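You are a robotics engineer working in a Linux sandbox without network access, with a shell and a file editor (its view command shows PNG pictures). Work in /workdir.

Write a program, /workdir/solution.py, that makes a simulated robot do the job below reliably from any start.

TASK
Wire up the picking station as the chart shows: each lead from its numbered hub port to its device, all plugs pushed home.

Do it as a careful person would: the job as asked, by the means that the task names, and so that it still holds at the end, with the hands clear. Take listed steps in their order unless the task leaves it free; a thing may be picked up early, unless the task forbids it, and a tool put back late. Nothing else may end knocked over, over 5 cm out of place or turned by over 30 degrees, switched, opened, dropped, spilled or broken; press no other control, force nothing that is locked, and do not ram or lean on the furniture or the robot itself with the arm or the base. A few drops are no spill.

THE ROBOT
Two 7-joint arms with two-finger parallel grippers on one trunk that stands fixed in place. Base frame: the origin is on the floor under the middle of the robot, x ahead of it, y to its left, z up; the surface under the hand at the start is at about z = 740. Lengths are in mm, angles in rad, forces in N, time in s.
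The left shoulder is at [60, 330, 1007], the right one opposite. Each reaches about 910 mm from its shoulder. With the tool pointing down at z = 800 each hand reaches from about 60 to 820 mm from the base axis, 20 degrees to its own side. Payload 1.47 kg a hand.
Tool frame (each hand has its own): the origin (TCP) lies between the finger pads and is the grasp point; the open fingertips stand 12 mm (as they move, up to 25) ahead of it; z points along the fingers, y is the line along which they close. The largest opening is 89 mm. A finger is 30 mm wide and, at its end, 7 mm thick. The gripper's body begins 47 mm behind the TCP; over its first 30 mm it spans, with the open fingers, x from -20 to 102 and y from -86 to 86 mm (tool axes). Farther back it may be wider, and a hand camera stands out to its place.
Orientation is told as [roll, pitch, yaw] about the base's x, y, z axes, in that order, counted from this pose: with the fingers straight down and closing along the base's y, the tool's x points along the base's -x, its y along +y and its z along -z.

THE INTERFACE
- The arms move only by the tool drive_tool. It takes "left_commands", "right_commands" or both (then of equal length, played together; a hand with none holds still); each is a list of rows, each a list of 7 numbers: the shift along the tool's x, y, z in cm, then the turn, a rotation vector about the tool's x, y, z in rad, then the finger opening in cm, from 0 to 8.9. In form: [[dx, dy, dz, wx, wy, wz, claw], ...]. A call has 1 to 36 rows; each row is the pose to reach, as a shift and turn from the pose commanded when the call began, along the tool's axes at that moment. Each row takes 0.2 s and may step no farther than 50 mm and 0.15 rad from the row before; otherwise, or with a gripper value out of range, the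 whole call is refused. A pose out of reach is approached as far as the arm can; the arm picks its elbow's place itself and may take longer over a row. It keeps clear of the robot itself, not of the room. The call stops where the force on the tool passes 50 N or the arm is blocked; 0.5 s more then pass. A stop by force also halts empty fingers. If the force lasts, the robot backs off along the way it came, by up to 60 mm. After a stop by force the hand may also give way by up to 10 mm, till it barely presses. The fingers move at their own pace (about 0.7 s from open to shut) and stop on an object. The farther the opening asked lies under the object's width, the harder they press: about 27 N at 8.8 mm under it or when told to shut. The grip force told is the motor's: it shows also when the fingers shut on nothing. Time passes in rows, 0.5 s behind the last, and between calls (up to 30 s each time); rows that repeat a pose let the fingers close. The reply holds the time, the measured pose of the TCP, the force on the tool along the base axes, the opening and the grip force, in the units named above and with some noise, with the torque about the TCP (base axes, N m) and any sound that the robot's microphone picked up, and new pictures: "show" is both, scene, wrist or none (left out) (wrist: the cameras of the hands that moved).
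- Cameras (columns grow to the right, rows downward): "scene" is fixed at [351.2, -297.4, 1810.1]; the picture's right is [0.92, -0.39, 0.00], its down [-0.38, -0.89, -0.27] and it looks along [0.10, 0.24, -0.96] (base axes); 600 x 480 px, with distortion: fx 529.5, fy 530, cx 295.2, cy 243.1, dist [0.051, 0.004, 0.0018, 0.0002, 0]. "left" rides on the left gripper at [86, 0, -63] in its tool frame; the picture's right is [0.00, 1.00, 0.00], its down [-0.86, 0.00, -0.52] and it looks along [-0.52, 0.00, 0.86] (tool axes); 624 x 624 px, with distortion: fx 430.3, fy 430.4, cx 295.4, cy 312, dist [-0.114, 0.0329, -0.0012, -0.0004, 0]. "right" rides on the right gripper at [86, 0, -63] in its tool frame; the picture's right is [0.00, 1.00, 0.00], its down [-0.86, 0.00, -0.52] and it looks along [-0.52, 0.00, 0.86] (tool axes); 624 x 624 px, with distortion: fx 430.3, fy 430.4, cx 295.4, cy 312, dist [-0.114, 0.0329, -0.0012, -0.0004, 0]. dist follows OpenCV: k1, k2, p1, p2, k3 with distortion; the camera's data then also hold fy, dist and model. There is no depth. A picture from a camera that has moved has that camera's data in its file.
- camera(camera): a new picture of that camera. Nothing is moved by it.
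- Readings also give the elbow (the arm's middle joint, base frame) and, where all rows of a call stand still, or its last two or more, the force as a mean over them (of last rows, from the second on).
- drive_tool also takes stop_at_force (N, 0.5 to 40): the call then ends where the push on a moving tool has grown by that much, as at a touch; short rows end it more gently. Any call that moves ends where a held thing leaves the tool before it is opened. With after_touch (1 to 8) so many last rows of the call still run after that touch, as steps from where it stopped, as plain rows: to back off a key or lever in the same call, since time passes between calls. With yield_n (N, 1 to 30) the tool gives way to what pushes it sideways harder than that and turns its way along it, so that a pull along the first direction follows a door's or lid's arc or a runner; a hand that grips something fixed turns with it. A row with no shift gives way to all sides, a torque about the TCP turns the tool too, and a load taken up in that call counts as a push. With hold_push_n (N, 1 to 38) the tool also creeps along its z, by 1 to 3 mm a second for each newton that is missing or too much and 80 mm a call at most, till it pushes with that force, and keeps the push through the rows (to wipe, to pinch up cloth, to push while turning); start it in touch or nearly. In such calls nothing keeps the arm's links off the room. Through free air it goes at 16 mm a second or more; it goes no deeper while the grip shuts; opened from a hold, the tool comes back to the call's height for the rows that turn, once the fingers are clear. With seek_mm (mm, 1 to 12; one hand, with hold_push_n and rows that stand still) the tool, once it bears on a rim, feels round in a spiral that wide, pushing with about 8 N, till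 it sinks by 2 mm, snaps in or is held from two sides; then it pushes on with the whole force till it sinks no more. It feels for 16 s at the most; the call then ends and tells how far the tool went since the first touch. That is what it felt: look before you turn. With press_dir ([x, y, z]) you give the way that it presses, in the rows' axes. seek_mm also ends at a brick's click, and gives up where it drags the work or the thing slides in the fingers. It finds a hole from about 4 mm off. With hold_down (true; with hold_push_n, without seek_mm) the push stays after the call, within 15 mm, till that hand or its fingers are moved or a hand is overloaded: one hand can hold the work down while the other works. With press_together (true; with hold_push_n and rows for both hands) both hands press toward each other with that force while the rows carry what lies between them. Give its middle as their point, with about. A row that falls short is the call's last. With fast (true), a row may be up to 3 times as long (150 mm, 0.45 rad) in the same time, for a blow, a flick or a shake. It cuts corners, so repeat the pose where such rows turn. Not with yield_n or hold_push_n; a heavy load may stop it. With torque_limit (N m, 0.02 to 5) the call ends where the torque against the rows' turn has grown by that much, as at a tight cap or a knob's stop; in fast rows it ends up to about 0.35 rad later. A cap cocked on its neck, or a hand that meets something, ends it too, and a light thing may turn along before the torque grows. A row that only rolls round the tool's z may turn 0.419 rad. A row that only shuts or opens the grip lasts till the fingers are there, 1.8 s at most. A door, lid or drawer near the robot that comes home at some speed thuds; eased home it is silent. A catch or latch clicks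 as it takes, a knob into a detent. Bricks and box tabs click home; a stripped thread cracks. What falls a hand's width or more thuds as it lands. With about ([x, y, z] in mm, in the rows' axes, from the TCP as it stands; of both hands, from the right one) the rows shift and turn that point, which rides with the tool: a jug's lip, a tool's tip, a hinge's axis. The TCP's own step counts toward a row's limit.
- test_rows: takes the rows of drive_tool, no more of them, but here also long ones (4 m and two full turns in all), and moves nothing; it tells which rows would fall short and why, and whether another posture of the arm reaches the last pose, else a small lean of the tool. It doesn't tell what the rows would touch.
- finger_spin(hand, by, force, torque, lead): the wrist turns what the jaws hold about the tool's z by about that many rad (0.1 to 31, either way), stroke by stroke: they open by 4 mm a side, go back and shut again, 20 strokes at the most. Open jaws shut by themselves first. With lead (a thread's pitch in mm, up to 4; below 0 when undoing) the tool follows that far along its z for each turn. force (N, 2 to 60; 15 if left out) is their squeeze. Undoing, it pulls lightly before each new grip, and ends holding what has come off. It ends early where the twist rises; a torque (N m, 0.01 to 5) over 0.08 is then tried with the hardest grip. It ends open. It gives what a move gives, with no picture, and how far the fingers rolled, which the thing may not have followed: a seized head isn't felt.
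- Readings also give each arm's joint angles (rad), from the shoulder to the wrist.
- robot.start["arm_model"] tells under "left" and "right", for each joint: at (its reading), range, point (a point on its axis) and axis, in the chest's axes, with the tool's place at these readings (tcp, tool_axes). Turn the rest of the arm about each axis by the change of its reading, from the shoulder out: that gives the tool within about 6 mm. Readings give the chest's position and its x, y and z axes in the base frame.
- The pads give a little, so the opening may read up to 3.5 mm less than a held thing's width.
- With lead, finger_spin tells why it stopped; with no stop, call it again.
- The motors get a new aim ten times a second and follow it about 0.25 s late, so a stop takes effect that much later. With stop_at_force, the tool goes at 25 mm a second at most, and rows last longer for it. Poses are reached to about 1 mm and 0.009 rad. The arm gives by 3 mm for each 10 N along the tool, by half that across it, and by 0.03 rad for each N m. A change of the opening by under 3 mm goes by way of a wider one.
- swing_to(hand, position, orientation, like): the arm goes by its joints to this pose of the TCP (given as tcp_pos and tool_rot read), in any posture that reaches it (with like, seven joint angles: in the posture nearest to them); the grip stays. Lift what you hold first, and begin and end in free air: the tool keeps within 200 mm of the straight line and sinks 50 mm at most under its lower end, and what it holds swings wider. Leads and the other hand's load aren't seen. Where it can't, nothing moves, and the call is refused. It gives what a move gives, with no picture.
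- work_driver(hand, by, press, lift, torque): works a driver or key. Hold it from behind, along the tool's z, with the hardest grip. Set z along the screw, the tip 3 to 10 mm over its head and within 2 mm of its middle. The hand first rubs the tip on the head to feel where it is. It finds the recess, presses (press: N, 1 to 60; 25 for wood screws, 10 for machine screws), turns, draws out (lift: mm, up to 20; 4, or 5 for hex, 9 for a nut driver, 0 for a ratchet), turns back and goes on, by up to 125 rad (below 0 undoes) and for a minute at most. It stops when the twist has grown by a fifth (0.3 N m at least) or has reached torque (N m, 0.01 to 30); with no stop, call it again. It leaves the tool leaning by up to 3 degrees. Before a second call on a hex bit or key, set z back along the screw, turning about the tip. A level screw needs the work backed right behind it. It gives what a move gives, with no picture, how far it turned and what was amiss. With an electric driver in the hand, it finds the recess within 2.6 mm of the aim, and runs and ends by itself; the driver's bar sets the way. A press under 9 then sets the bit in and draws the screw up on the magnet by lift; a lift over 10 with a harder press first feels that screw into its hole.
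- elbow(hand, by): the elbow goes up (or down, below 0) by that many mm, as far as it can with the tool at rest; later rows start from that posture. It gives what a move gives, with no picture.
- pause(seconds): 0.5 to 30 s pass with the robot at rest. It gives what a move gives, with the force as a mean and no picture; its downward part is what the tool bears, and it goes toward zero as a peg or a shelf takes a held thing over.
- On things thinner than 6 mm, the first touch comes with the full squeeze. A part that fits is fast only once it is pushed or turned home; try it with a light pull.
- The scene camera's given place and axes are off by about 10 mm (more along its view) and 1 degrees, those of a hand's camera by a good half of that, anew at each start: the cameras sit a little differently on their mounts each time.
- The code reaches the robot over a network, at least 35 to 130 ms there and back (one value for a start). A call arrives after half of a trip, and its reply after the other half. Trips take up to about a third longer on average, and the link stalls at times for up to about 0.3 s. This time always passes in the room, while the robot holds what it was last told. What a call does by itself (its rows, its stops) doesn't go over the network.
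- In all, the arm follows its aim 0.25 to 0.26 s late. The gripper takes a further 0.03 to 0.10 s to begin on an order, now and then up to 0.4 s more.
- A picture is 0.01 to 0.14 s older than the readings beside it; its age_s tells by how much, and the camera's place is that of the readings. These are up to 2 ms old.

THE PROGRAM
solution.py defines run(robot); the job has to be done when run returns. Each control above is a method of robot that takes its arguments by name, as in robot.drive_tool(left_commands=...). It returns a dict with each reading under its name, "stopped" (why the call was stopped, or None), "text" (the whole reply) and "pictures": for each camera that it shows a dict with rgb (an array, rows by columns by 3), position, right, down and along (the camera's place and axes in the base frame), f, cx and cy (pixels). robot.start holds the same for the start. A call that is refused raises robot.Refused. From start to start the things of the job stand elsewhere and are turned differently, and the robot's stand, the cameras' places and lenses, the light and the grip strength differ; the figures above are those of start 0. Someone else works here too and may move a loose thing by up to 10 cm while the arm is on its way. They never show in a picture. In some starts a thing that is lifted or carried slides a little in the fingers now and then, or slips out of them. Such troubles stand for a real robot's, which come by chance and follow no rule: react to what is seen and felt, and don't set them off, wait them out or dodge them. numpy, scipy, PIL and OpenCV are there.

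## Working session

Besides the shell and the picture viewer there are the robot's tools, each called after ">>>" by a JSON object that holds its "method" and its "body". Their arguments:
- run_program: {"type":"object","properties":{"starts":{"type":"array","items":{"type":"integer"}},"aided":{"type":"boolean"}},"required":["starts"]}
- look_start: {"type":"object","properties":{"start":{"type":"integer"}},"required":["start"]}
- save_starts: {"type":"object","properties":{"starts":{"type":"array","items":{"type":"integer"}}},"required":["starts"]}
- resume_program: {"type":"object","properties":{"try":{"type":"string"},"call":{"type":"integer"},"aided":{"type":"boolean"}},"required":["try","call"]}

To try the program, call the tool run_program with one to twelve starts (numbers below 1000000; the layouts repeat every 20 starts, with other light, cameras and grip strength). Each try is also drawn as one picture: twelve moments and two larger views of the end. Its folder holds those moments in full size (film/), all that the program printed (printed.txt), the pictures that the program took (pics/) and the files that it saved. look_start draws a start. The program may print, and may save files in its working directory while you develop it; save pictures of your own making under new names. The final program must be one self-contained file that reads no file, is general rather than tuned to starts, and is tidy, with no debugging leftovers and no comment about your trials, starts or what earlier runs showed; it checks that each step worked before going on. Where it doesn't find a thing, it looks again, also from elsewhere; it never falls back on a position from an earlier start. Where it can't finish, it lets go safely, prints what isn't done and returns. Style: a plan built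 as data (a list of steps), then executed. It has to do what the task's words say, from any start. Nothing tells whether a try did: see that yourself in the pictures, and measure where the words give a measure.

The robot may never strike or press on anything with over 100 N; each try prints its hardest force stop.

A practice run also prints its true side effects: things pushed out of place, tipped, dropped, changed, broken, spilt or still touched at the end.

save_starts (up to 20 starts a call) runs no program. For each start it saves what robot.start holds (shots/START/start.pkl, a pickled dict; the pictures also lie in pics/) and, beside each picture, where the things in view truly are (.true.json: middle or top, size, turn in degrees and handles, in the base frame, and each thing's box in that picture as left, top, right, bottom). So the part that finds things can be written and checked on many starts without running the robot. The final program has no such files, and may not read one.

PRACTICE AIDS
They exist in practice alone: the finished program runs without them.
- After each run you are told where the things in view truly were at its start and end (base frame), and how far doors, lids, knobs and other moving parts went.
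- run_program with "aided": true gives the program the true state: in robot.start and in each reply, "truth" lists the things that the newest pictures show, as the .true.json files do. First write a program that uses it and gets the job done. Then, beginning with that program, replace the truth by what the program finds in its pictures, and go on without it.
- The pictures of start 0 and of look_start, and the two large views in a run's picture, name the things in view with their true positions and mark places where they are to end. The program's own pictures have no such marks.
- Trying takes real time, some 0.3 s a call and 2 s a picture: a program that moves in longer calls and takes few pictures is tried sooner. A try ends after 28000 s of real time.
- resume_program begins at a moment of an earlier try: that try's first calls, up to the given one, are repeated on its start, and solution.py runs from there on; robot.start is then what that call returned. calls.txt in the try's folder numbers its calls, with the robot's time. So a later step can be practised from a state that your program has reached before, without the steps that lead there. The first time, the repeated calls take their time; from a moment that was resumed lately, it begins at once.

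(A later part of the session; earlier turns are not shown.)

```bash
cd /workdir; ls; ls dev runs; cat dev/p1_model.py
```

```text
dev
pics
runs
shots
solution.py
start0
v
dev:
ba0.pkl
ba0.py
base.py
c1.py
cam.py
holes.py
kin.py
m1.py
m2.py
mont.py
p1_model.py
p2_see.py
s.py
t1.py

runs:
002_start0
003_start0
004_start0
005_start0
"""Wire the picking station: every lead from its hub port to its device.

The hand cameras find the row of sockets and are calibrated on it. Each plug is
then measured from several sides, gripped from above, carried to its socket and
pushed in until it snaps home. Lengths are in mm, angles in rad, forces in N.

A pose is (x, y, z, roll, pitch, yaw). A plug's x axis points along its tip. A
hand's x axis points away from its camera and its z axis up along the fingers.
"""
import itertools
from dataclasses import dataclass

import cv2
import numpy as np
from scipy import ndimage
from scipy.optimize import least_squares
from scipy.spatial.transform import Rotation

# ---------------------------------------------------------------- the job

CHART = {  # lead: (hub port, device)
    "red": ("HUB 1", "GRIPPER DRIVE"),
    "blue": ("HUB 2", "BIN CAMERA"),
    "green": ("HUB 3", "ARM LINK"),
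    "white": ("HUB 4", "FORCE SENSOR"),
    "orange": ("HUB 5", "WRIST CAMERA"),
    "yellow": ("HUB 6", "SIGNAL LAMP"),
}
SOCKETS = {  # to the left of the hub's middle, along the station's face
    "BIN CAMERA": 385, "GRIPPER DRIVE": 295, "ARM LINK": 205,
    "HUB 1": 115, "HUB 2": 69, "HUB 3": 23, "HUB 4": -23, "HUB 5": -69, "HUB 6": -115,
    "WRIST CAMERA": -205, "FORCE SENSOR": -295, "SIGNAL LAMP": -385,
}
SOCKET_HEIGHT = 45.0
STATION_BOXES = np.array([  # low and high corner: into the face, to the left, up
    [[0, -145, 0], [100, 145, 84]],       # hub
    [[0, -424, 0], [100, 424, 73]],       # devices
    [[12, -424, 0], [100, 424, 83]],      # their fins and lenses
    [[20, -405, 0], [60, -365, 124]],     # beacon
    [[105, -330, 0], [400, 330, 450]],    # chart
], float)
BENCH_DEPTH = 300.0  # of the table in front of the station
TABLE_LEVEL = 740.0  # first guess; it is measured along with the station

BODY = np.array([14.0, 8.5, 6.5])  # half sizes of a plug's body
ROUNDING = 1.3
BOOT_END = -24.0
TIPS = {  # length, width, height of the metal tip
    "red": (9.5, 5.5, 5.5), "blue": (9.0, 12.0, 4.5), "green": (13.0, 11.7, 8.0),
    "white": (14.0, 3.5, 3.5), "orange": (9.0, 12.0, 4.5), "yellow": (9.5, 5.5, 5.5),
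}
CABLE_LENGTH = 370.0
HUES = {  # degrees from, to, and the least saturation
    "red": (-20, 14, 0.36), "orange": (14, 38, 0.36), "yellow": (38, 75, 0.36),
    "green": (100, 175, 0.24), "blue": (205, 245, 0.33),
}
BARE, HIDDEN = 0, 1  # pixel labels; the leads' follow
LABEL = {colour: 2 + i for i, colour in enumerate(CHART)}

# ---------------------------------------------------------------- the robot

TOOL_AXES = np.diag([-1.0, 1.0, -1.0])  # the tool's axes in the hand's
SHOULDER = np.array([60.0, 330.0])      # the left one
REACH = 705.0
FINGER_TIP = 25.0                       # below the TCP, at the openings used for plugs
CAMERA_BACK = 86.0


class Trouble(Exception):
    """A step did not work."""


def turn(angles):
    return Rotation.from_euler("xyz", angles).as_matrix()


def wrap(angle):
    return (angle + np.pi) % (2 * np.pi) - np.pi


def place(pose, points):
    """Points given in the frame of pose, in the frame that pose is given in."""
    return pose[:3] + np.asarray(points, float) @ turn(pose[3:]).T


def unplace(pose, points):
    return (np.asarray(points, float) - pose[:3]) @ turn(pose[3:])


def compose(outer, inner):
    angles = Rotation.from_matrix(turn(outer[3:]) @ turn(inner[3:])).as_euler("xyz")
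    return np.r_[place(outer, inner[:3]), angles]


def invert(pose):
    return np.r_[unplace(pose, np.zeros(3)), Rotation.from_matrix(turn(pose[3:]).T).as_euler("xyz")]


def lifted(pose, by):
    return pose + np.array([0, 0, by, 0, 0, 0])


def at_height(pose, z):
    return lifted(pose, z - pose[2])


def lattice(*axes):
    return np.stack(np.meshgrid(*axes, indexing="ij"), -1).reshape(-1, len(axes)).astype(float)


def crosses_box(start, step, low, high, first=0.0, last=1.0):
    """Whether start + t * step is inside the box for some t from first to last."""
    step = np.where(np.abs(step) < 1e-9, 1e-9, step)
    a, b = (low - start) / step, (high - start) / step
    return np.maximum(np.minimum(a, b).max(-1), first) <= np.minimum(np.maximum(a, b).min(-1), last)


class Station:
    """The hub and the devices. Its origin is on the table, under the middle of the hub's face."""

    def __init__(self, x, y, z, heading):
        self.pose = np.array([x, y, z, 0, 0, heading])
        self.table = z
        self.heading = heading
        self.inward = np.array([np.cos(heading), np.sin(heading), 0])

    def local(self, points):
        return unplace(self.pose, points)

    def pose_at(self, ahead, left, up, roll=0.0, pitch=0.0, yaw=0.0):
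        return np.r_[place(self.pose, [ahead, left, up]), roll, pitch, yaw + self.heading]

    def holes(self):
        return place(self.pose, [[0, left, SOCKET_HEIGHT] for left in SOCKETS.values()])

    def seat(self, socket):
        """The pose of a plug that is home in this socket."""
        return self.pose_at(-BODY[0], SOCKETS[socket], SOCKET_HEIGHT)

    def clearance(self, points):
        """The least distance of any of the points from the station."""
        local = self.local(points)[:, None]
        outside = np.maximum(STATION_BOXES[:, 0] - local, local - STATION_BOXES[:, 1])
        return np.linalg.norm(np.maximum(outside, 0), axis=-1).min()
```

```bash
cd /workdir; cat dev/p2_see.py; cat dev/t1.py; cat dev/base.py; cat solution.py
```

```text
# ---------------------------------------------------------------- pictures

class View:
    """A hand camera's picture, with the error of the camera's mount taken out."""

    def __init__(self, picture, mount=np.zeros(6)):
        self.picture = picture
        self.rgb = picture["rgb"]
        axes = np.stack([picture["right"], picture["down"], picture["along"]], 1)
        self.eye = picture["position"] + axes @ mount[:3]
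        self.axes = axes @ Rotation.from_rotvec(mount[3:]).as_matrix()
        self.focal = np.array([picture["f"], picture.get("fy", picture["f"])])
        self.centre = np.array([picture["cx"], picture["cy"]])
        self.lens = np.asarray(picture.get("dist", np.zeros(5)), float)
        self.labels = None
        self.distances = {}

    def distort(self, x, y):
        k1, k2, p1, p2, k3 = self.lens
        r2 = x * x + y * y
        radial = 1 + r2 * (k1 + r2 * (k2 + r2 * k3))
        return np.stack([x * radial + 2 * p1 * x * y + p2 * (r2 + 2 * x * x),
                         y * radial + 2 * p2 * x * y + p1 * (r2 + 2 * y * y)], -1)

    def project(self, points):
        """Pixel (column, row) and mm per pixel of each point."""
        local = (points - self.eye) @ self.axes
        depth = np.maximum(local[..., 2], 1.0)
        pixels = self.distort(local[..., 0] / depth, local[..., 1] / depth) * self.focal + self.centre
        return pixels, depth / self.focal[0]

    def rays(self, pixels):
        seen = (np.asarray(pixels, float) - self.centre) / self.focal
        flat = seen.copy()
        for _ in range(8):
            flat += seen - self.distort(flat[..., 0], flat[..., 1])
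        return np.concatenate([flat, np.ones_like(flat[..., :1])], -1) @ self.axes.T

    def on_level(self, pixels, z):
        rays = self.rays(pixels)
        return self.eye + rays * (z - self.eye[2]) / np.minimum(rays[..., 2:], -1e-3)

    def label_at(self, pixels):
        rows, columns = self.labels.shape
        column, row = np.rint(pixels[..., 0]), np.rint(pixels[..., 1])
        inside = (column >= 0) & (column < columns) & (row >= 0) & (row < rows)
        found = self.labels[np.clip(row, 0, rows - 1).astype(int), np.clip(column, 0, columns - 1).astype(int)]
        return np.where(inside, found, HIDDEN)

    def hull(self, points):
        """A mask of the pixels that the points' convex hull covers."""
        mask = np.zeros(self.rgb.shape[:2], np.uint8)
        pixels = np.clip(self.project(points)[0], -2000, 2000)
        cv2.fillConvexPoly(mask, cv2.convexHull(np.rint(pixels).astype(np.int32)), 1)
        return mask > 0

    def classify(self, station):
        """Label each pixel as bare table, a lead's colour, or hidden by something else."""
        rows, columns = self.rgb.shape[:2]
        rgb = cv2.GaussianBlur(self.rgb.astype(np.float32), (0, 0), 0.7)
        grid = np.stack(np.meshgrid(np.arange(1.5, columns, 4), np.arange(1.5, rows, 4)), -1)
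        ground = station.local(self.on_level(grid, station.table + BODY[2]))
        eye = station.local(self.eye)
        bench = (ground[..., 0] < 0) & (np.abs(ground[..., :2]).max(-1) < 750)
        for low, high in STATION_BOXES:
            bench &= ~crosses_box(eye, ground - eye, low, high)
        small = cv2.resize(rgb, bench.shape[::-1], interpolation=cv2.INTER_AREA)
        sample = small[bench & (ground[..., 0] > -BENCH_DEPTH)]
        if len(sample) < 200:
            sample = small.reshape(-1, 3)
        grey = np.median(sample[sample.mean(1) > 0.55 * np.percentile(sample.mean(1), 80)], 0)

        rgb /= grey
        hue, saturation, value = cv2.split(cv2.cvtColor(rgb, cv2.COLOR_RGB2HSV))
        bench = cv2.resize(bench.astype(np.uint8), (columns, rows), interpolation=cv2.INTER_NEAREST) > 0
        neutral = bench & (saturation < 0.22) & (value > 0.4)
        self.warmth = rgb[..., 0] / np.maximum(rgb[..., 2], 0.05)
        self.brightness = rgb.mean(-1)
        relative = self.brightness / table_brightness(self.brightness, neutral)
        self.labels = np.where(bench & (value > 0.4) & (saturation < 0.3), BARE, HIDDEN).astype(np.uint8)
        self.labels[neutral & (relative > 1.2)] = LABEL["white"]
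        for colour, (first, last, least) in HUES.items():
            own = ((hue - first) % 360 < last - first) & (saturation > least) & (value > 0.33)
            if colour == "blue":  # the hub is a duller blue
                own &= bench | (saturation > 0.5)
            self.labels[own] = LABEL[colour]
        return self

    def hide(self, points, colour):
        self.labels[self.hull(points) & (self.labels == LABEL[colour])] = HIDDEN
        self.distances.pop(colour, None)

    def probe(self, points, colour):
        """How far outside this colour's patches each point appears (mm), and the label there."""
        if colour not in self.distances:
            own = (self.labels == LABEL[colour]).astype(np.uint8)
            outside = cv2.distanceTransform(1 - own, cv2.DIST_L2, 5)
            inside = cv2.distanceTransform(own, cv2.DIST_L2, 5)
            signed = np.where(own > 0, 0.5 - inside, np.minimum(outside, 200) - 0.5)
            self.distances[colour] = cv2.GaussianBlur(signed.astype(np.float32), (0, 0), 0.8)
        pixels, scale = self.project(points)
        distance = ndimage.map_coordinates(
            self.distances[colour], [pixels[..., 1], pixels[..., 0]], order=1, mode="nearest")
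        return distance * scale, self.label_at(pixels)


def table_brightness(brightness, neutral):
    """The bare table's brightness around each pixel, with the white lead left out."""
    size = (brightness.shape[1] // 4, brightness.shape[0] // 4)
    small = cv2.resize(brightness, size, interpolation=cv2.INTER_AREA)
    usable = cv2.resize(neutral.astype(np.float32), size, interpolation=cv2.INTER_AREA) > 0.99
    level = np.ones_like(small)
    for sigma in (20, 10, 7):
        weight = (usable & (small < 1.17 * level)).astype(np.float32)
        level = (cv2.GaussianBlur(small * weight, (0, 0), sigma) + 0.01 * level) / (
            cv2.GaussianBlur(weight, (0, 0), sigma) + 0.01)
    return cv2.resize(level, brightness.shape[::-1], interpolation=cv2.INTER_LINEAR)


# ---------------------------------------------------------------- finding the station

def dark_holes(rgb):
    """The middle pixels of the dark spots that a light plate surrounds."""
    grey = cv2.GaussianBlur(rgb.astype(np.float32).mean(2), (0, 0), 0.6)
    rows, columns = grey.shape
    found = []
    for threshold in (22, 30, 40, 52, 66, 82, 100, 120, 145):
        count, blobs, stats, centres = cv2.connectedComponentsWithStats((grey < threshold).astype(np.uint8))
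        for i in range(1, count):
            x, y, w, h, area = stats[i]
            compact = area >= max(3, 0.5 * w * h) and max(w, h) <= min(70, 3.8 * min(w, h))
            if not compact or min(x, y, columns - x - w, rows - y - h) < 8:
                continue
            if any(np.hypot(*(centres[i] - other)) < max(w, h) / 2 + 1 for other in found):
                continue
            window = np.s_[y - 8:y + h + 8, x - 8:x + w + 8]
            patch, blob = grey[window], blobs[window] == i
            away = cv2.distanceTransform((~blob).astype(np.uint8), cv2.DIST_L2, 3)
            rim = min(6.0, max(2.5, 0.25 * min(w, h) + 1.5))
            ring = patch[(away > rim) & (away <= rim + 1.5)]
            dark, light = np.percentile(patch[blob], 20), np.median(ring)
            if np.percentile(ring, 5) < 0.8 * light or light < max(1.8 * dark, dark + 25):
                continue
            weight = np.clip(2 * (light - patch) / (light - dark) - 0.5, 0, 1) * (away <= rim)
            found.append(np.array(ndimage.center_of_mass(weight))[::-1] + [x - 8, y - 8])
    return np.reshape(found, (-1, 2))


def recognise_station(view):
    """Match the row of sockets in a picture from afar: (sockets matched, station)."""
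    points = view.on_level(dark_holes(view.rgb), TABLE_LEVEL + SOCKET_HEIGHT)[:, :2]
    points = points[np.linalg.norm(points - view.eye[:2], axis=1) < 900]
    lefts = np.array(list(SOCKETS.values()), float)
    best, station = 0.0, None
        length = np.linalg.norm(a - b)
        if length < 130 or a[1] - b[1] < 0.8 * length:
            continue
        for i, j in zip(*np.nonzero(np.abs((lefts[:, None] - lefts) / length - 1) < 0.06)):
            leftward = (a - b) / (lefts[i] - lefts[j])
            middle = a - lefts[i] * leftward
            gaps = np.linalg.norm((middle + lefts[:, None] * leftward)[:, None] - points, axis=-1).min(1)
            score = np.maximum(1 - (gaps / 7) ** 2, 0).sum()
            if score > best:
                best = score
                station = Station(*middle, TABLE_LEVEL, np.arctan2(-leftward[0], leftward[1]))
    return best, station


def match_holes(view, pixels, station, within):
    """Pairs of a socket's index and the pixel of its hole."""
    rays = view.rays(pixels)
    ahead = (station.pose[:3] - view.eye) @ station.inward / np.maximum(rays @ station.inward, 1e-3)
    points = view.eye + rays * ahead[:, None]
    pairs = []
    for index, hole in enumerate(station.holes()):
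        gaps = np.linalg.norm(points - hole, axis=1)
        if len(gaps) and gaps.min() < within:
            pairs.append((index, pixels[gaps.argmin()]))
    return pairs


def adjust(station, mounts, sightings):
    """Fit the station's pose and both cameras' mounts to the holes seen.

    A sighting is (side, picture, pairs). Returns the station, the mounts and the usual error in pixels.
    """
    sides = list(mounts)
    slack = np.tile([6, 6, 6, 0.012, 0.012, 0.012], len(sides))

    def unpack(x):
        return Station(*x[:4]), dict(zip(sides, x[4:].reshape(-1, 6)))

    def errors(x):
        fitted, fitted_mounts = unpack(x)
        holes = fitted.holes()
        return np.concatenate([
            (View(picture, fitted_mounts[side]).project(holes[[i for i, _ in pairs]])[0]
             - [pixel for _, pixel in pairs]).ravel() for side, picture, pairs in sightings])

    def residuals(x):
        return np.r_[errors(x), 0.5 * x[4:] / slack, 0.1 * (x[2] - TABLE_LEVEL)]

    x = np.r_[station.pose[:3], station.heading, np.concatenate([mounts[side] for side in sides])]
    for loss in ("soft_l1", "cauchy"):
        x = least_squares(residuals, x, loss=loss, x_scale=np.r_[6, 6, 6, 0.012, slack]).x
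    return (*unpack(x), np.median(np.abs(errors(x))))


# ---------------------------------------------------------------- finding plugs

def body_edges():
    """Points along the body's twelve edges, with the normals of the two faces at each."""
    points, first, second = [], [], []
    unit = np.eye(3)
    for along, count in enumerate((7, 5, 3)):
        b, c = [axis for axis in range(3) if axis != along]
        for sign_b, sign_c, t in itertools.product((-1, 1), (-1, 1), np.linspace(-0.85, 0.85, count)):
            points.append((t * unit[along] + sign_b * unit[b] + sign_c * unit[c]) * (BODY - ROUNDING))
            first.append(sign_b * unit[b])
            second.append(sign_c * unit[c])
    return np.array(points), np.array(first), np.array(second)


EDGE_POINTS, EDGE_FIRST, EDGE_SECOND = body_edges()
BOOT_AXIS = lattice([-16.0, -18.0, -20.0, -22.0, -23.5, -27.0], [0], [0])
BOOT_RADII = np.array([3.3, 3.05, 2.8, 2.55, 2.35, 2.0])
CORE_POINTS = np.r_[lattice([-11, -4, 4, 11], [-4.5, 0, 4.5], [2.5]), BOOT_AXIS]
BODY_CORNERS = lattice((-1, 1), (-1, 1), (-1, 1)) * BODY


def outline(poses, view, colour):
    """For plugs at these poses: points on the outline in the plug's frame, and which of them show."""
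    eyes = np.einsum("ni,nij->nj", view.eye - poses[:, :3], turn(poses[:, 3:]))[:, None]
    sight = eyes - EDGE_POINTS
    a, b = (sight * EDGE_FIRST).sum(-1), (sight * EDGE_SECOND).sum(-1)
    outward = (np.abs(b)[..., None] * EDGE_FIRST + np.abs(a)[..., None] * EDGE_SECOND) / np.hypot(a, b)[..., None]
    body = EDGE_POINTS + ROUNDING * outward
    length, width, height = TIPS[colour]
    tip = np.array([BODY[0] + length + 0.5, width / 2 + 0.7, height / 2 + 0.7])
    body_shows = ((a * b < 0)
                  & ~crosses_box(body, sight, np.array([-50, -4.2, -4.2]), np.array([-BODY[0], 4.2, 4.2]), -1, 1)
                  & ~crosses_box(body, sight, np.array([BODY[0], -tip[1], -tip[2]]), tip))
    across = np.cross([1, 0, 0], eyes)
    across /= np.linalg.norm(across, axis=-1, keepdims=True)
    boot = np.concatenate([BOOT_AXIS + sign * BOOT_RADII[:, None] * across for sign in (-1, 1)], 1)
    boot_shows = ~crosses_box(boot, eyes - boot, -BODY - 0.7, BODY + 0.7, -1, 1)
    return np.concatenate([body, boot], 1), np.concatenate([body_shows, boot_shows], 1)


def place_all(poses, points):
    return poses[:, None, :3] + points @ turn(poses[:, 3:]).transpose(0, 2, 1)


def misfit(poses, views, colour, limit=2.0):
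    """From 0, where a plug at the pose explains the pictures, to 1."""
    poses = np.atleast_2d(poses)
    total = np.zeros(len(poses))
    for view in views:
        points, shows = outline(poses, view, colour)
        distance, label = view.probe(place_all(poses, points), colour)
        covered = (label != BARE) & (label != LABEL[colour])
        edge = np.minimum(np.abs(distance) / limit, np.where(covered, 0.55, np.where(distance < 0, 0.8, 1)))
        label = view.probe(place_all(poses, CORE_POINTS), colour)[1]
        core = np.where(label == LABEL[colour], 0, np.where(label == BARE, 1, 0.55))
        total += 0.7 * (edge * shows).sum(1) / np.maximum(shows.sum(1), 1) + 0.3 * core.mean(1)
    return total / len(views)


def refine(pose, views, colour, spread, frame=np.zeros(6)):
    """Pull the plug's outline onto the colour's edges. pose is in frame; spread is each number's leeway."""
    spread = np.asarray(spread, float)
    steps = np.r_[np.zeros((1, 6)), np.diag([0.2, 0.2, 0.2, 0.02, 0.015, 0.015])]
    start = np.array(pose, float)
    change = np.zeros(6)  # in units of spread
    for scale in (3.0, 3.0, 2.0, 2.0, 1.5, 1.2, 1.0, 0.8, 0.8, 0.8):
        tried = start + change * spread + steps
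        rotations = turn(frame[3:]) @ turn(tried[:, 3:])
        tried = np.c_[place(frame, tried[:, :3]), Rotation.from_matrix(rotations).as_euler("xyz")]
        normal, gradient = np.eye(6), change.copy()
        for view in views:
            points, shows = outline(tried[:1], view, colour)
            distance, label = view.probe(place_all(tried, points[shows]), colour)
            usable = (label[0] == BARE) | (label[0] == LABEL[colour]) | (distance[0] < 0.5 * scale)
            weight = usable / (1 + (distance[0] / scale) ** 2) ** 2 / 0.6 ** 2
            slope = (distance[1:] - distance[0]) * (spread / np.diag(steps[1:]))[:, None]
            normal += (slope * weight) @ slope.T
            gradient += (slope * weight) @ distance[0]
        change -= np.linalg.solve(normal, gradient)
    return start + change * spread


FLAT = (20, 20, 0, 0, 0, 1.0)  # leeway of a plug that lies flat on the table
LOOSE = (20, 20, 6, 0.25, 0.15, 1.0)


@dataclass
class Plug:
    colour: str
    pose: np.ndarray
    misfit: float

    def gap(self, point):
        return np.linalg.norm(self.pose[:2] - point[:2])


def find_plugs(view, colour, station, near=None, within=np.inf):
    """Up to two plugs of this colour that lie on the table, the best match first."""
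    level = station.table + BODY[2]
    own = view.labels == LABEL[colour]
    solid = own | ((view.labels > HIDDEN) & (view.labels != LABEL["white"]))
    thickness = cv2.distanceTransform(solid.astype(np.uint8), cv2.DIST_L2, 5)
    rows, columns = np.nonzero(own & (thickness > 2.5))
    centres = view.on_level(np.c_[columns, rows], level)
    local = station.local(centres)
    thickness = thickness[rows, columns] * view.project(centres)[1]
    keep = ((thickness > 4.6) & (thickness < 22) & (local[:, 0] < -6) & (local[:, 0] > -BENCH_DEPTH - 60)
            & (np.abs(local[:, 1]) < 650))
    if near is not None:
        keep &= np.linalg.norm(centres[:, :2] - near[:2], axis=1) < within
    spots = np.unique(np.rint(centres[keep, :2] / 3), axis=0) * 3
    if not len(spots):
        return []
    spots = spots[::len(spots) // 400 + 1]
    headings = np.arange(24) * np.pi / 12
    poses = np.zeros((len(spots) * len(headings), 6))
    poses[:, :2], poses[:, 2], poses[:, 5] = np.repeat(spots, len(headings), 0), level, np.tile(headings, len(spots))
    rough = misfit(poses, [view], colour, limit=4.0)

    fits = []
    while len(fits) < 8 and rough.min() < 0.6:
        start = poses[rough.argmin()]
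        pose = refine(start, [view], colour, FLAT)
        fits.append(Plug(colour, pose, misfit(pose, [view], colour)[0]))
        alike = (np.linalg.norm(poses[:, :2] - start[:2], axis=1) < 9) & (np.abs(wrap(poses[:, 5] - start[5])) < 1)
        rough[alike] = 1
    plugs = []
    for plug in sorted(fits, key=lambda fit: fit.misfit):
        if plug.misfit < 0.5 and all(plug.gap(other.pose) > 13.5 for other in plugs):
            plugs.append(plug)
    return plugs[:2]


def measure_plug(plug, views, station):
    """Fit a plug to several pictures: flat on the table, unless a tilted pose is clearly better."""
    flat = np.r_[plug.pose[:2], station.table + BODY[2], 0, 0, plug.pose[5]]
    flat = refine(flat, views, plug.colour, FLAT)
    best = Plug(plug.colour, flat, misfit(flat, views, plug.colour)[0])
    bar = best.misfit - 0.04
    if best.misfit < 0.13:
        return best
    for up, roll in ((0, 0), (2, -0.6), (2, 0.6), (2, np.pi / 2), (9, 0), (20, 0)):
        pose = refine(flat + [0, 0, up, roll, 0, 0], views, plug.colour, LOOSE)
        sunk = station.table - (place(pose, BODY_CORNERS)[:, 2].min() + 0.5)
        pose = lifted(pose, max(sunk, 0))
        pose[3] = wrap(2 * pose[3]) / 2
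        score = misfit(pose, views, plug.colour)[0]
        if score < bar:
            best, bar = Plug(plug.colour, pose, score), score
    return best


import pickle,json,time,sys
from s import *
from PIL import Image
np.set_printoptions(precision=2,suppress=True,linewidth=200)
PAL=np.array([[128,128,128],[0,0,0],[255,0,0],[0,0,255],[0,200,0],[255,255,255],[255,128,0],[255,255,0]],np.uint8)
def draw(view,plugs,labels=False):
    im=PAL[view.labels] if labels else view.rgb.copy()
    im=np.ascontiguousarray(im)
    for p in plugs:
        pts,sh=outline(p.pose[None],view,p.colour)
        for u in view.project(place(p.pose,pts[sh]))[0]:
            if np.abs(u).max()<2000: cv2.circle(im,tuple(int(round(a)) for a in u),1,(255,0,255),-1)
    return im[::-1,::-1]
if __name__=='__main__':
  ims=[]
  for i in range(20):
    S=pickle.load(open(f'../shots/{i}/start.pkl','rb'))
    r=[recognise_station(View(S['pictures'][s])) for s in ('left','right')]
    print(i,[(round(a,1),b.pose[[0,1,5]] if b else None) for a,b in r])
    st=max(r,key=lambda a:a[0])[1]
    if st is None: continue
    for side in ('left','right'):
        t=time.time()
        v=View(S['pictures'][side]).classify(st)
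        P=[p for c in CHART for p in find_plugs(v,c,st)]
        print('   ',side,round(time.time()-t,1),' '.join(f'{p.colour[:2]}{st.local(p.pose[:3])[:2].round().astype(int).tolist()}h{np.degrees(wrap(p.pose[5])):.0f}m{p.misfit:.2f}' for p in P))
        if i in (3,4,19): ims+=[Image.fromarray(draw(v,P,True))]
  import mont;mont.mont(ims,'../v/a.png',3)
import numpy as np, cv2, pickle, time
from scipy.spatial.transform import Rotation as Rot
R0=np.diag([-1.,1.,-1.])
def rot(roll=0,pitch=0,yaw=0): return Rot.from_euler('xyz',[roll,pitch,yaw]).as_matrix()@R0
def wrap(a): return (a+np.pi)%(2*np.pi)-np.pi
LOG=[]
class Arm:
    def __init__(s,robot,side):
        s.r=robot;s.side=side;s.sg=1 if side=='left' else -1;s.read(robot.start);s.claw=min(s.width,89)
    def read(s,rep):
        s.rep=rep
        s.p=np.array(rep[s.side+'_tcp_pos']);s.e=np.array(rep[s.side+'_tool_rot']);s.R=rot(*s.e);s.width=rep[s.side+'_width'];s.force=np.array(rep.get(s.side+'_mean force',rep[s.side+'_force']))
        s.e[2]=s.sg*(wrap(s.sg*s.e[2]-2.3)+2.3)
    def rows(s,rows,show='none',**kw):
        rep=s.r.drive_tool(**{s.side+'_commands':[[float(x) for x in r] for r in rows]},show=show,**kw)
        s.read(rep);LOG.append(rep)
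        if rep['stopped']: print('STOP',rep['stopped'])
        if 'reach' in rep['text']: print([l for l in rep['text'].split('\n') if 'reach' in l])
        return rep
    def go(s,p=None,yaw=None,pitch=0,roll=0,claw=None,step=40,hold=0,show='none',**kw):
        p=s.p if p is None else np.array(p,float);e=np.array([roll,pitch,s.e[2] if yaw is None else yaw])
        if abs(e[2]-s.e[2])>2.8:
            s.go((p+s.p)/2,(e[2]+s.e[2])/2,pitch,roll,claw,step)
        s.claw=s.claw if claw is None else claw
        d=s.R.T@(p-s.p);e0=s.e.copy()
        n=int(max(1,np.ceil(np.linalg.norm(d)/step),np.ceil(np.linalg.norm(e-e0)/0.14)))
        rows=[[*(d*k/n/10),*Rot.from_matrix(s.R.T@rot(*(e0+(e-e0)*k/n))).as_rotvec(),s.claw/10] for k in list(range(1,n+1))+[n]*hold]
        return s.rows(rows,show,**kw)
    def by(s,d,claw=None,step=40,hold=0,show='none',**kw):
        s.claw=s.claw if claw is None else claw
        d=s.R.T@np.array(d,float);n=int(max(1,np.ceil(np.linalg.norm(d)/step)))
        return s.rows([[*(d*k/n/10),0,0,0,s.claw/10] for k in list(range(1,n+1))+[n]*hold],show,**kw)
    def say(s,t):
        r=s.rep;print(t,s.p,np.round(s.e,3),'F',s.force,'T',r[s.side+'_wrist_torque'],'w',s.width,r[s.side+'_grasp_force'],{k:v for k,v in r.items() if 'sound' in k or 'hear' in k or 'seek' in k})
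def dump(): pickle.dump(LOG,open('log.pkl','wb'))
import numpy as np, cv2, pickle, time
from scipy.spatial.transform import Rotation as Rot
R0=np.diag([-1.,1.,-1.])
def rot(roll=0,pitch=0,yaw=0): return Rot.from_euler('xyz',[roll,pitch,yaw]).as_matrix()@R0
def wrap(a): return (a+np.pi)%(2*np.pi)-np.pi
LOG=[]
class Arm:
    def __init__(s,robot,side):
        s.r=robot;s.side=side;s.sg=1 if side=='left' else -1;s.read(robot.start);s.claw=min(s.width,89)
    def read(s,rep):
        s.rep=rep
        s.p=np.array(rep[s.side+'_tcp_pos']);s.e=np.array(rep[s.side+'_tool_rot']);s.R=rot(*s.e);s.width=rep[s.side+'_width'];s.force=np.array(rep.get(s.side+'_mean force',rep[s.side+'_force']))
        s.e[2]=s.sg*(wrap(s.sg*s.e[2]-2.3)+2.3)
    def rows(s,rows,show='none',**kw):
        rep=s.r.drive_tool(**{s.side+'_commands':[[float(x) for x in r] for r in rows]},show=show,**kw)
        s.read(rep);LOG.append(rep)
        if rep['stopped']: print('STOP',rep['stopped'])
        if 'reach' in rep['text']: print([l for l in rep['text'].split('\n') if 'reach' in l])
        return rep
    def go(s,p=None,yaw=None,pitch=0,roll=0,claw=None,step=40,hold=0,show='none',**kw):
        p=s.p if p is None else np.array(p,float);e=np.array([roll,pitch,s.e[2] if yaw is None else yaw])
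        if abs(e[2]-s.e[2])>2.8:
            s.go((p+s.p)/2,(e[2]+s.e[2])/2,pitch,roll,claw,step)
        s.claw=s.claw if claw is None else claw
        d=s.R.T@(p-s.p);e0=s.e.copy()
        n=int(max(1,np.ceil(np.linalg.norm(d)/step),np.ceil(np.linalg.norm(e-e0)/0.14)))
        rows=[[*(d*k/n/10),*Rot.from_matrix(s.R.T@rot(*(e0+(e-e0)*k/n))).as_rotvec(),s.claw/10] for k in list(range(1,n+1))+[n]*hold]
        return s.rows(rows,show,**kw)
    def by(s,d,claw=None,step=40,hold=0,show='none',**kw):
        s.claw=s.claw if claw is None else claw
        d=s.R.T@np.array(d,float);n=int(max(1,np.ceil(np.linalg.norm(d)/step)))
        return s.rows([[*(d*k/n/10),0,0,0,s.claw/10] for k in list(range(1,n+1))+[n]*hold],show,**kw)
    def say(s,t):
        r=s.rep;print(t,s.p,np.round(s.e,3),'F',s.force,'T',r[s.side+'_wrist_torque'],'w',s.width,r[s.side+'_grasp_force'],{k:v for k,v in r.items() if 'sound' in k or 'hear' in k or 'seek' in k})
def dump(): pickle.dump(LOG,open('log.pkl','wb'))
def u(a): return np.array([np.cos(a),np.sin(a)])
def run(robot):
    L=Arm(robot,'left');A=Arm(robot,'right')
    # gripper outline, seen by the other hand
    A.go([400,-150,1000],0,claw=26)
    L.go([400,200,1010],-0.0)
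    print(L.go([330,130,1020],np.radians(-55),pitch=-0.7,show='wrist',hold=2)['text'])
    A.go([450,-60,960],np.radians(-55),claw=26,hold=1)
    LOG.append(robot.camera(camera='left'))
    A.go([450,-60,960],np.radians(-145),claw=26,hold=1)
    LOG.append(robot.camera(camera='left'))
    L.go([300,350,1050],0.3)
    # white plug by the boot
    h=np.radians(98);c=np.array([421,-284.])-2*u(h)
    g=c-31*u(h)
    A.go([*g,830],h-np.pi,claw=12)
    A.go([*g,790],show='wrist',hold=1)
    A.go([*g,769],hold=1);A.say('down')
    A.by([0,0,0],claw=0,show='wrist');A.say('grip')
    A.by([0,0,15],show='wrist');A.say('lift')
    A.by([20,0,0]);A.by([0,0,-15]);A.by([0,0,0],claw=12);A.by([0,0,50],show='wrist')
    # other white plug reversed, with lean, to the force sensor
    c=np.array([377,-290.])-2*u(h);g=c-5*u(h)
    A.go([*g,830],h-np.pi,claw=28)
    A.go([*g,768],hold=1);A.say('down')
    A.by([0,0,0],claw=0,show='wrist');A.say('grip');z=A.p[2]-746.5
    A.by([0,0,60],show='wrist',hold=1)
    t=np.array([645.5-19-14-6,-344.6,785+z])
    A.go(t+[0,0,40],-np.pi,hold=1,show='wrist',step=25)
    A.go(t,-np.pi,hold=1);A.go(t,-np.pi,hold=1,show='both');A.say('pre')
    A.by([27,0,0],step=1.5,hold=2,stop_at_force=15);A.say('in')
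    for k in range(12):
        r=A.by([-1.5,0,0],hold=2);A.say('out')
        if A.p[0]<t[0]+5: break
    A.by([t[0]-A.p[0],0,0]);
    # off by 2.5 mm, with the search
    A.go(t+[0,0,2.5],-np.pi,hold=1);A.say('pre')
    A.by([27,0,0],step=1.5,hold=2,stop_at_force=12);A.say('in')
    r=A.rows([[0,0,0,0,0,0,0]]*3,hold_push_n=16,seek_mm=5,press_dir=[1,0,0]);A.say('seek');print(r['text'])
    A.by([0,0,0],claw=28,show='wrist');A.say('open')
    A.by([0,0,50],show='both')
    dump()
```

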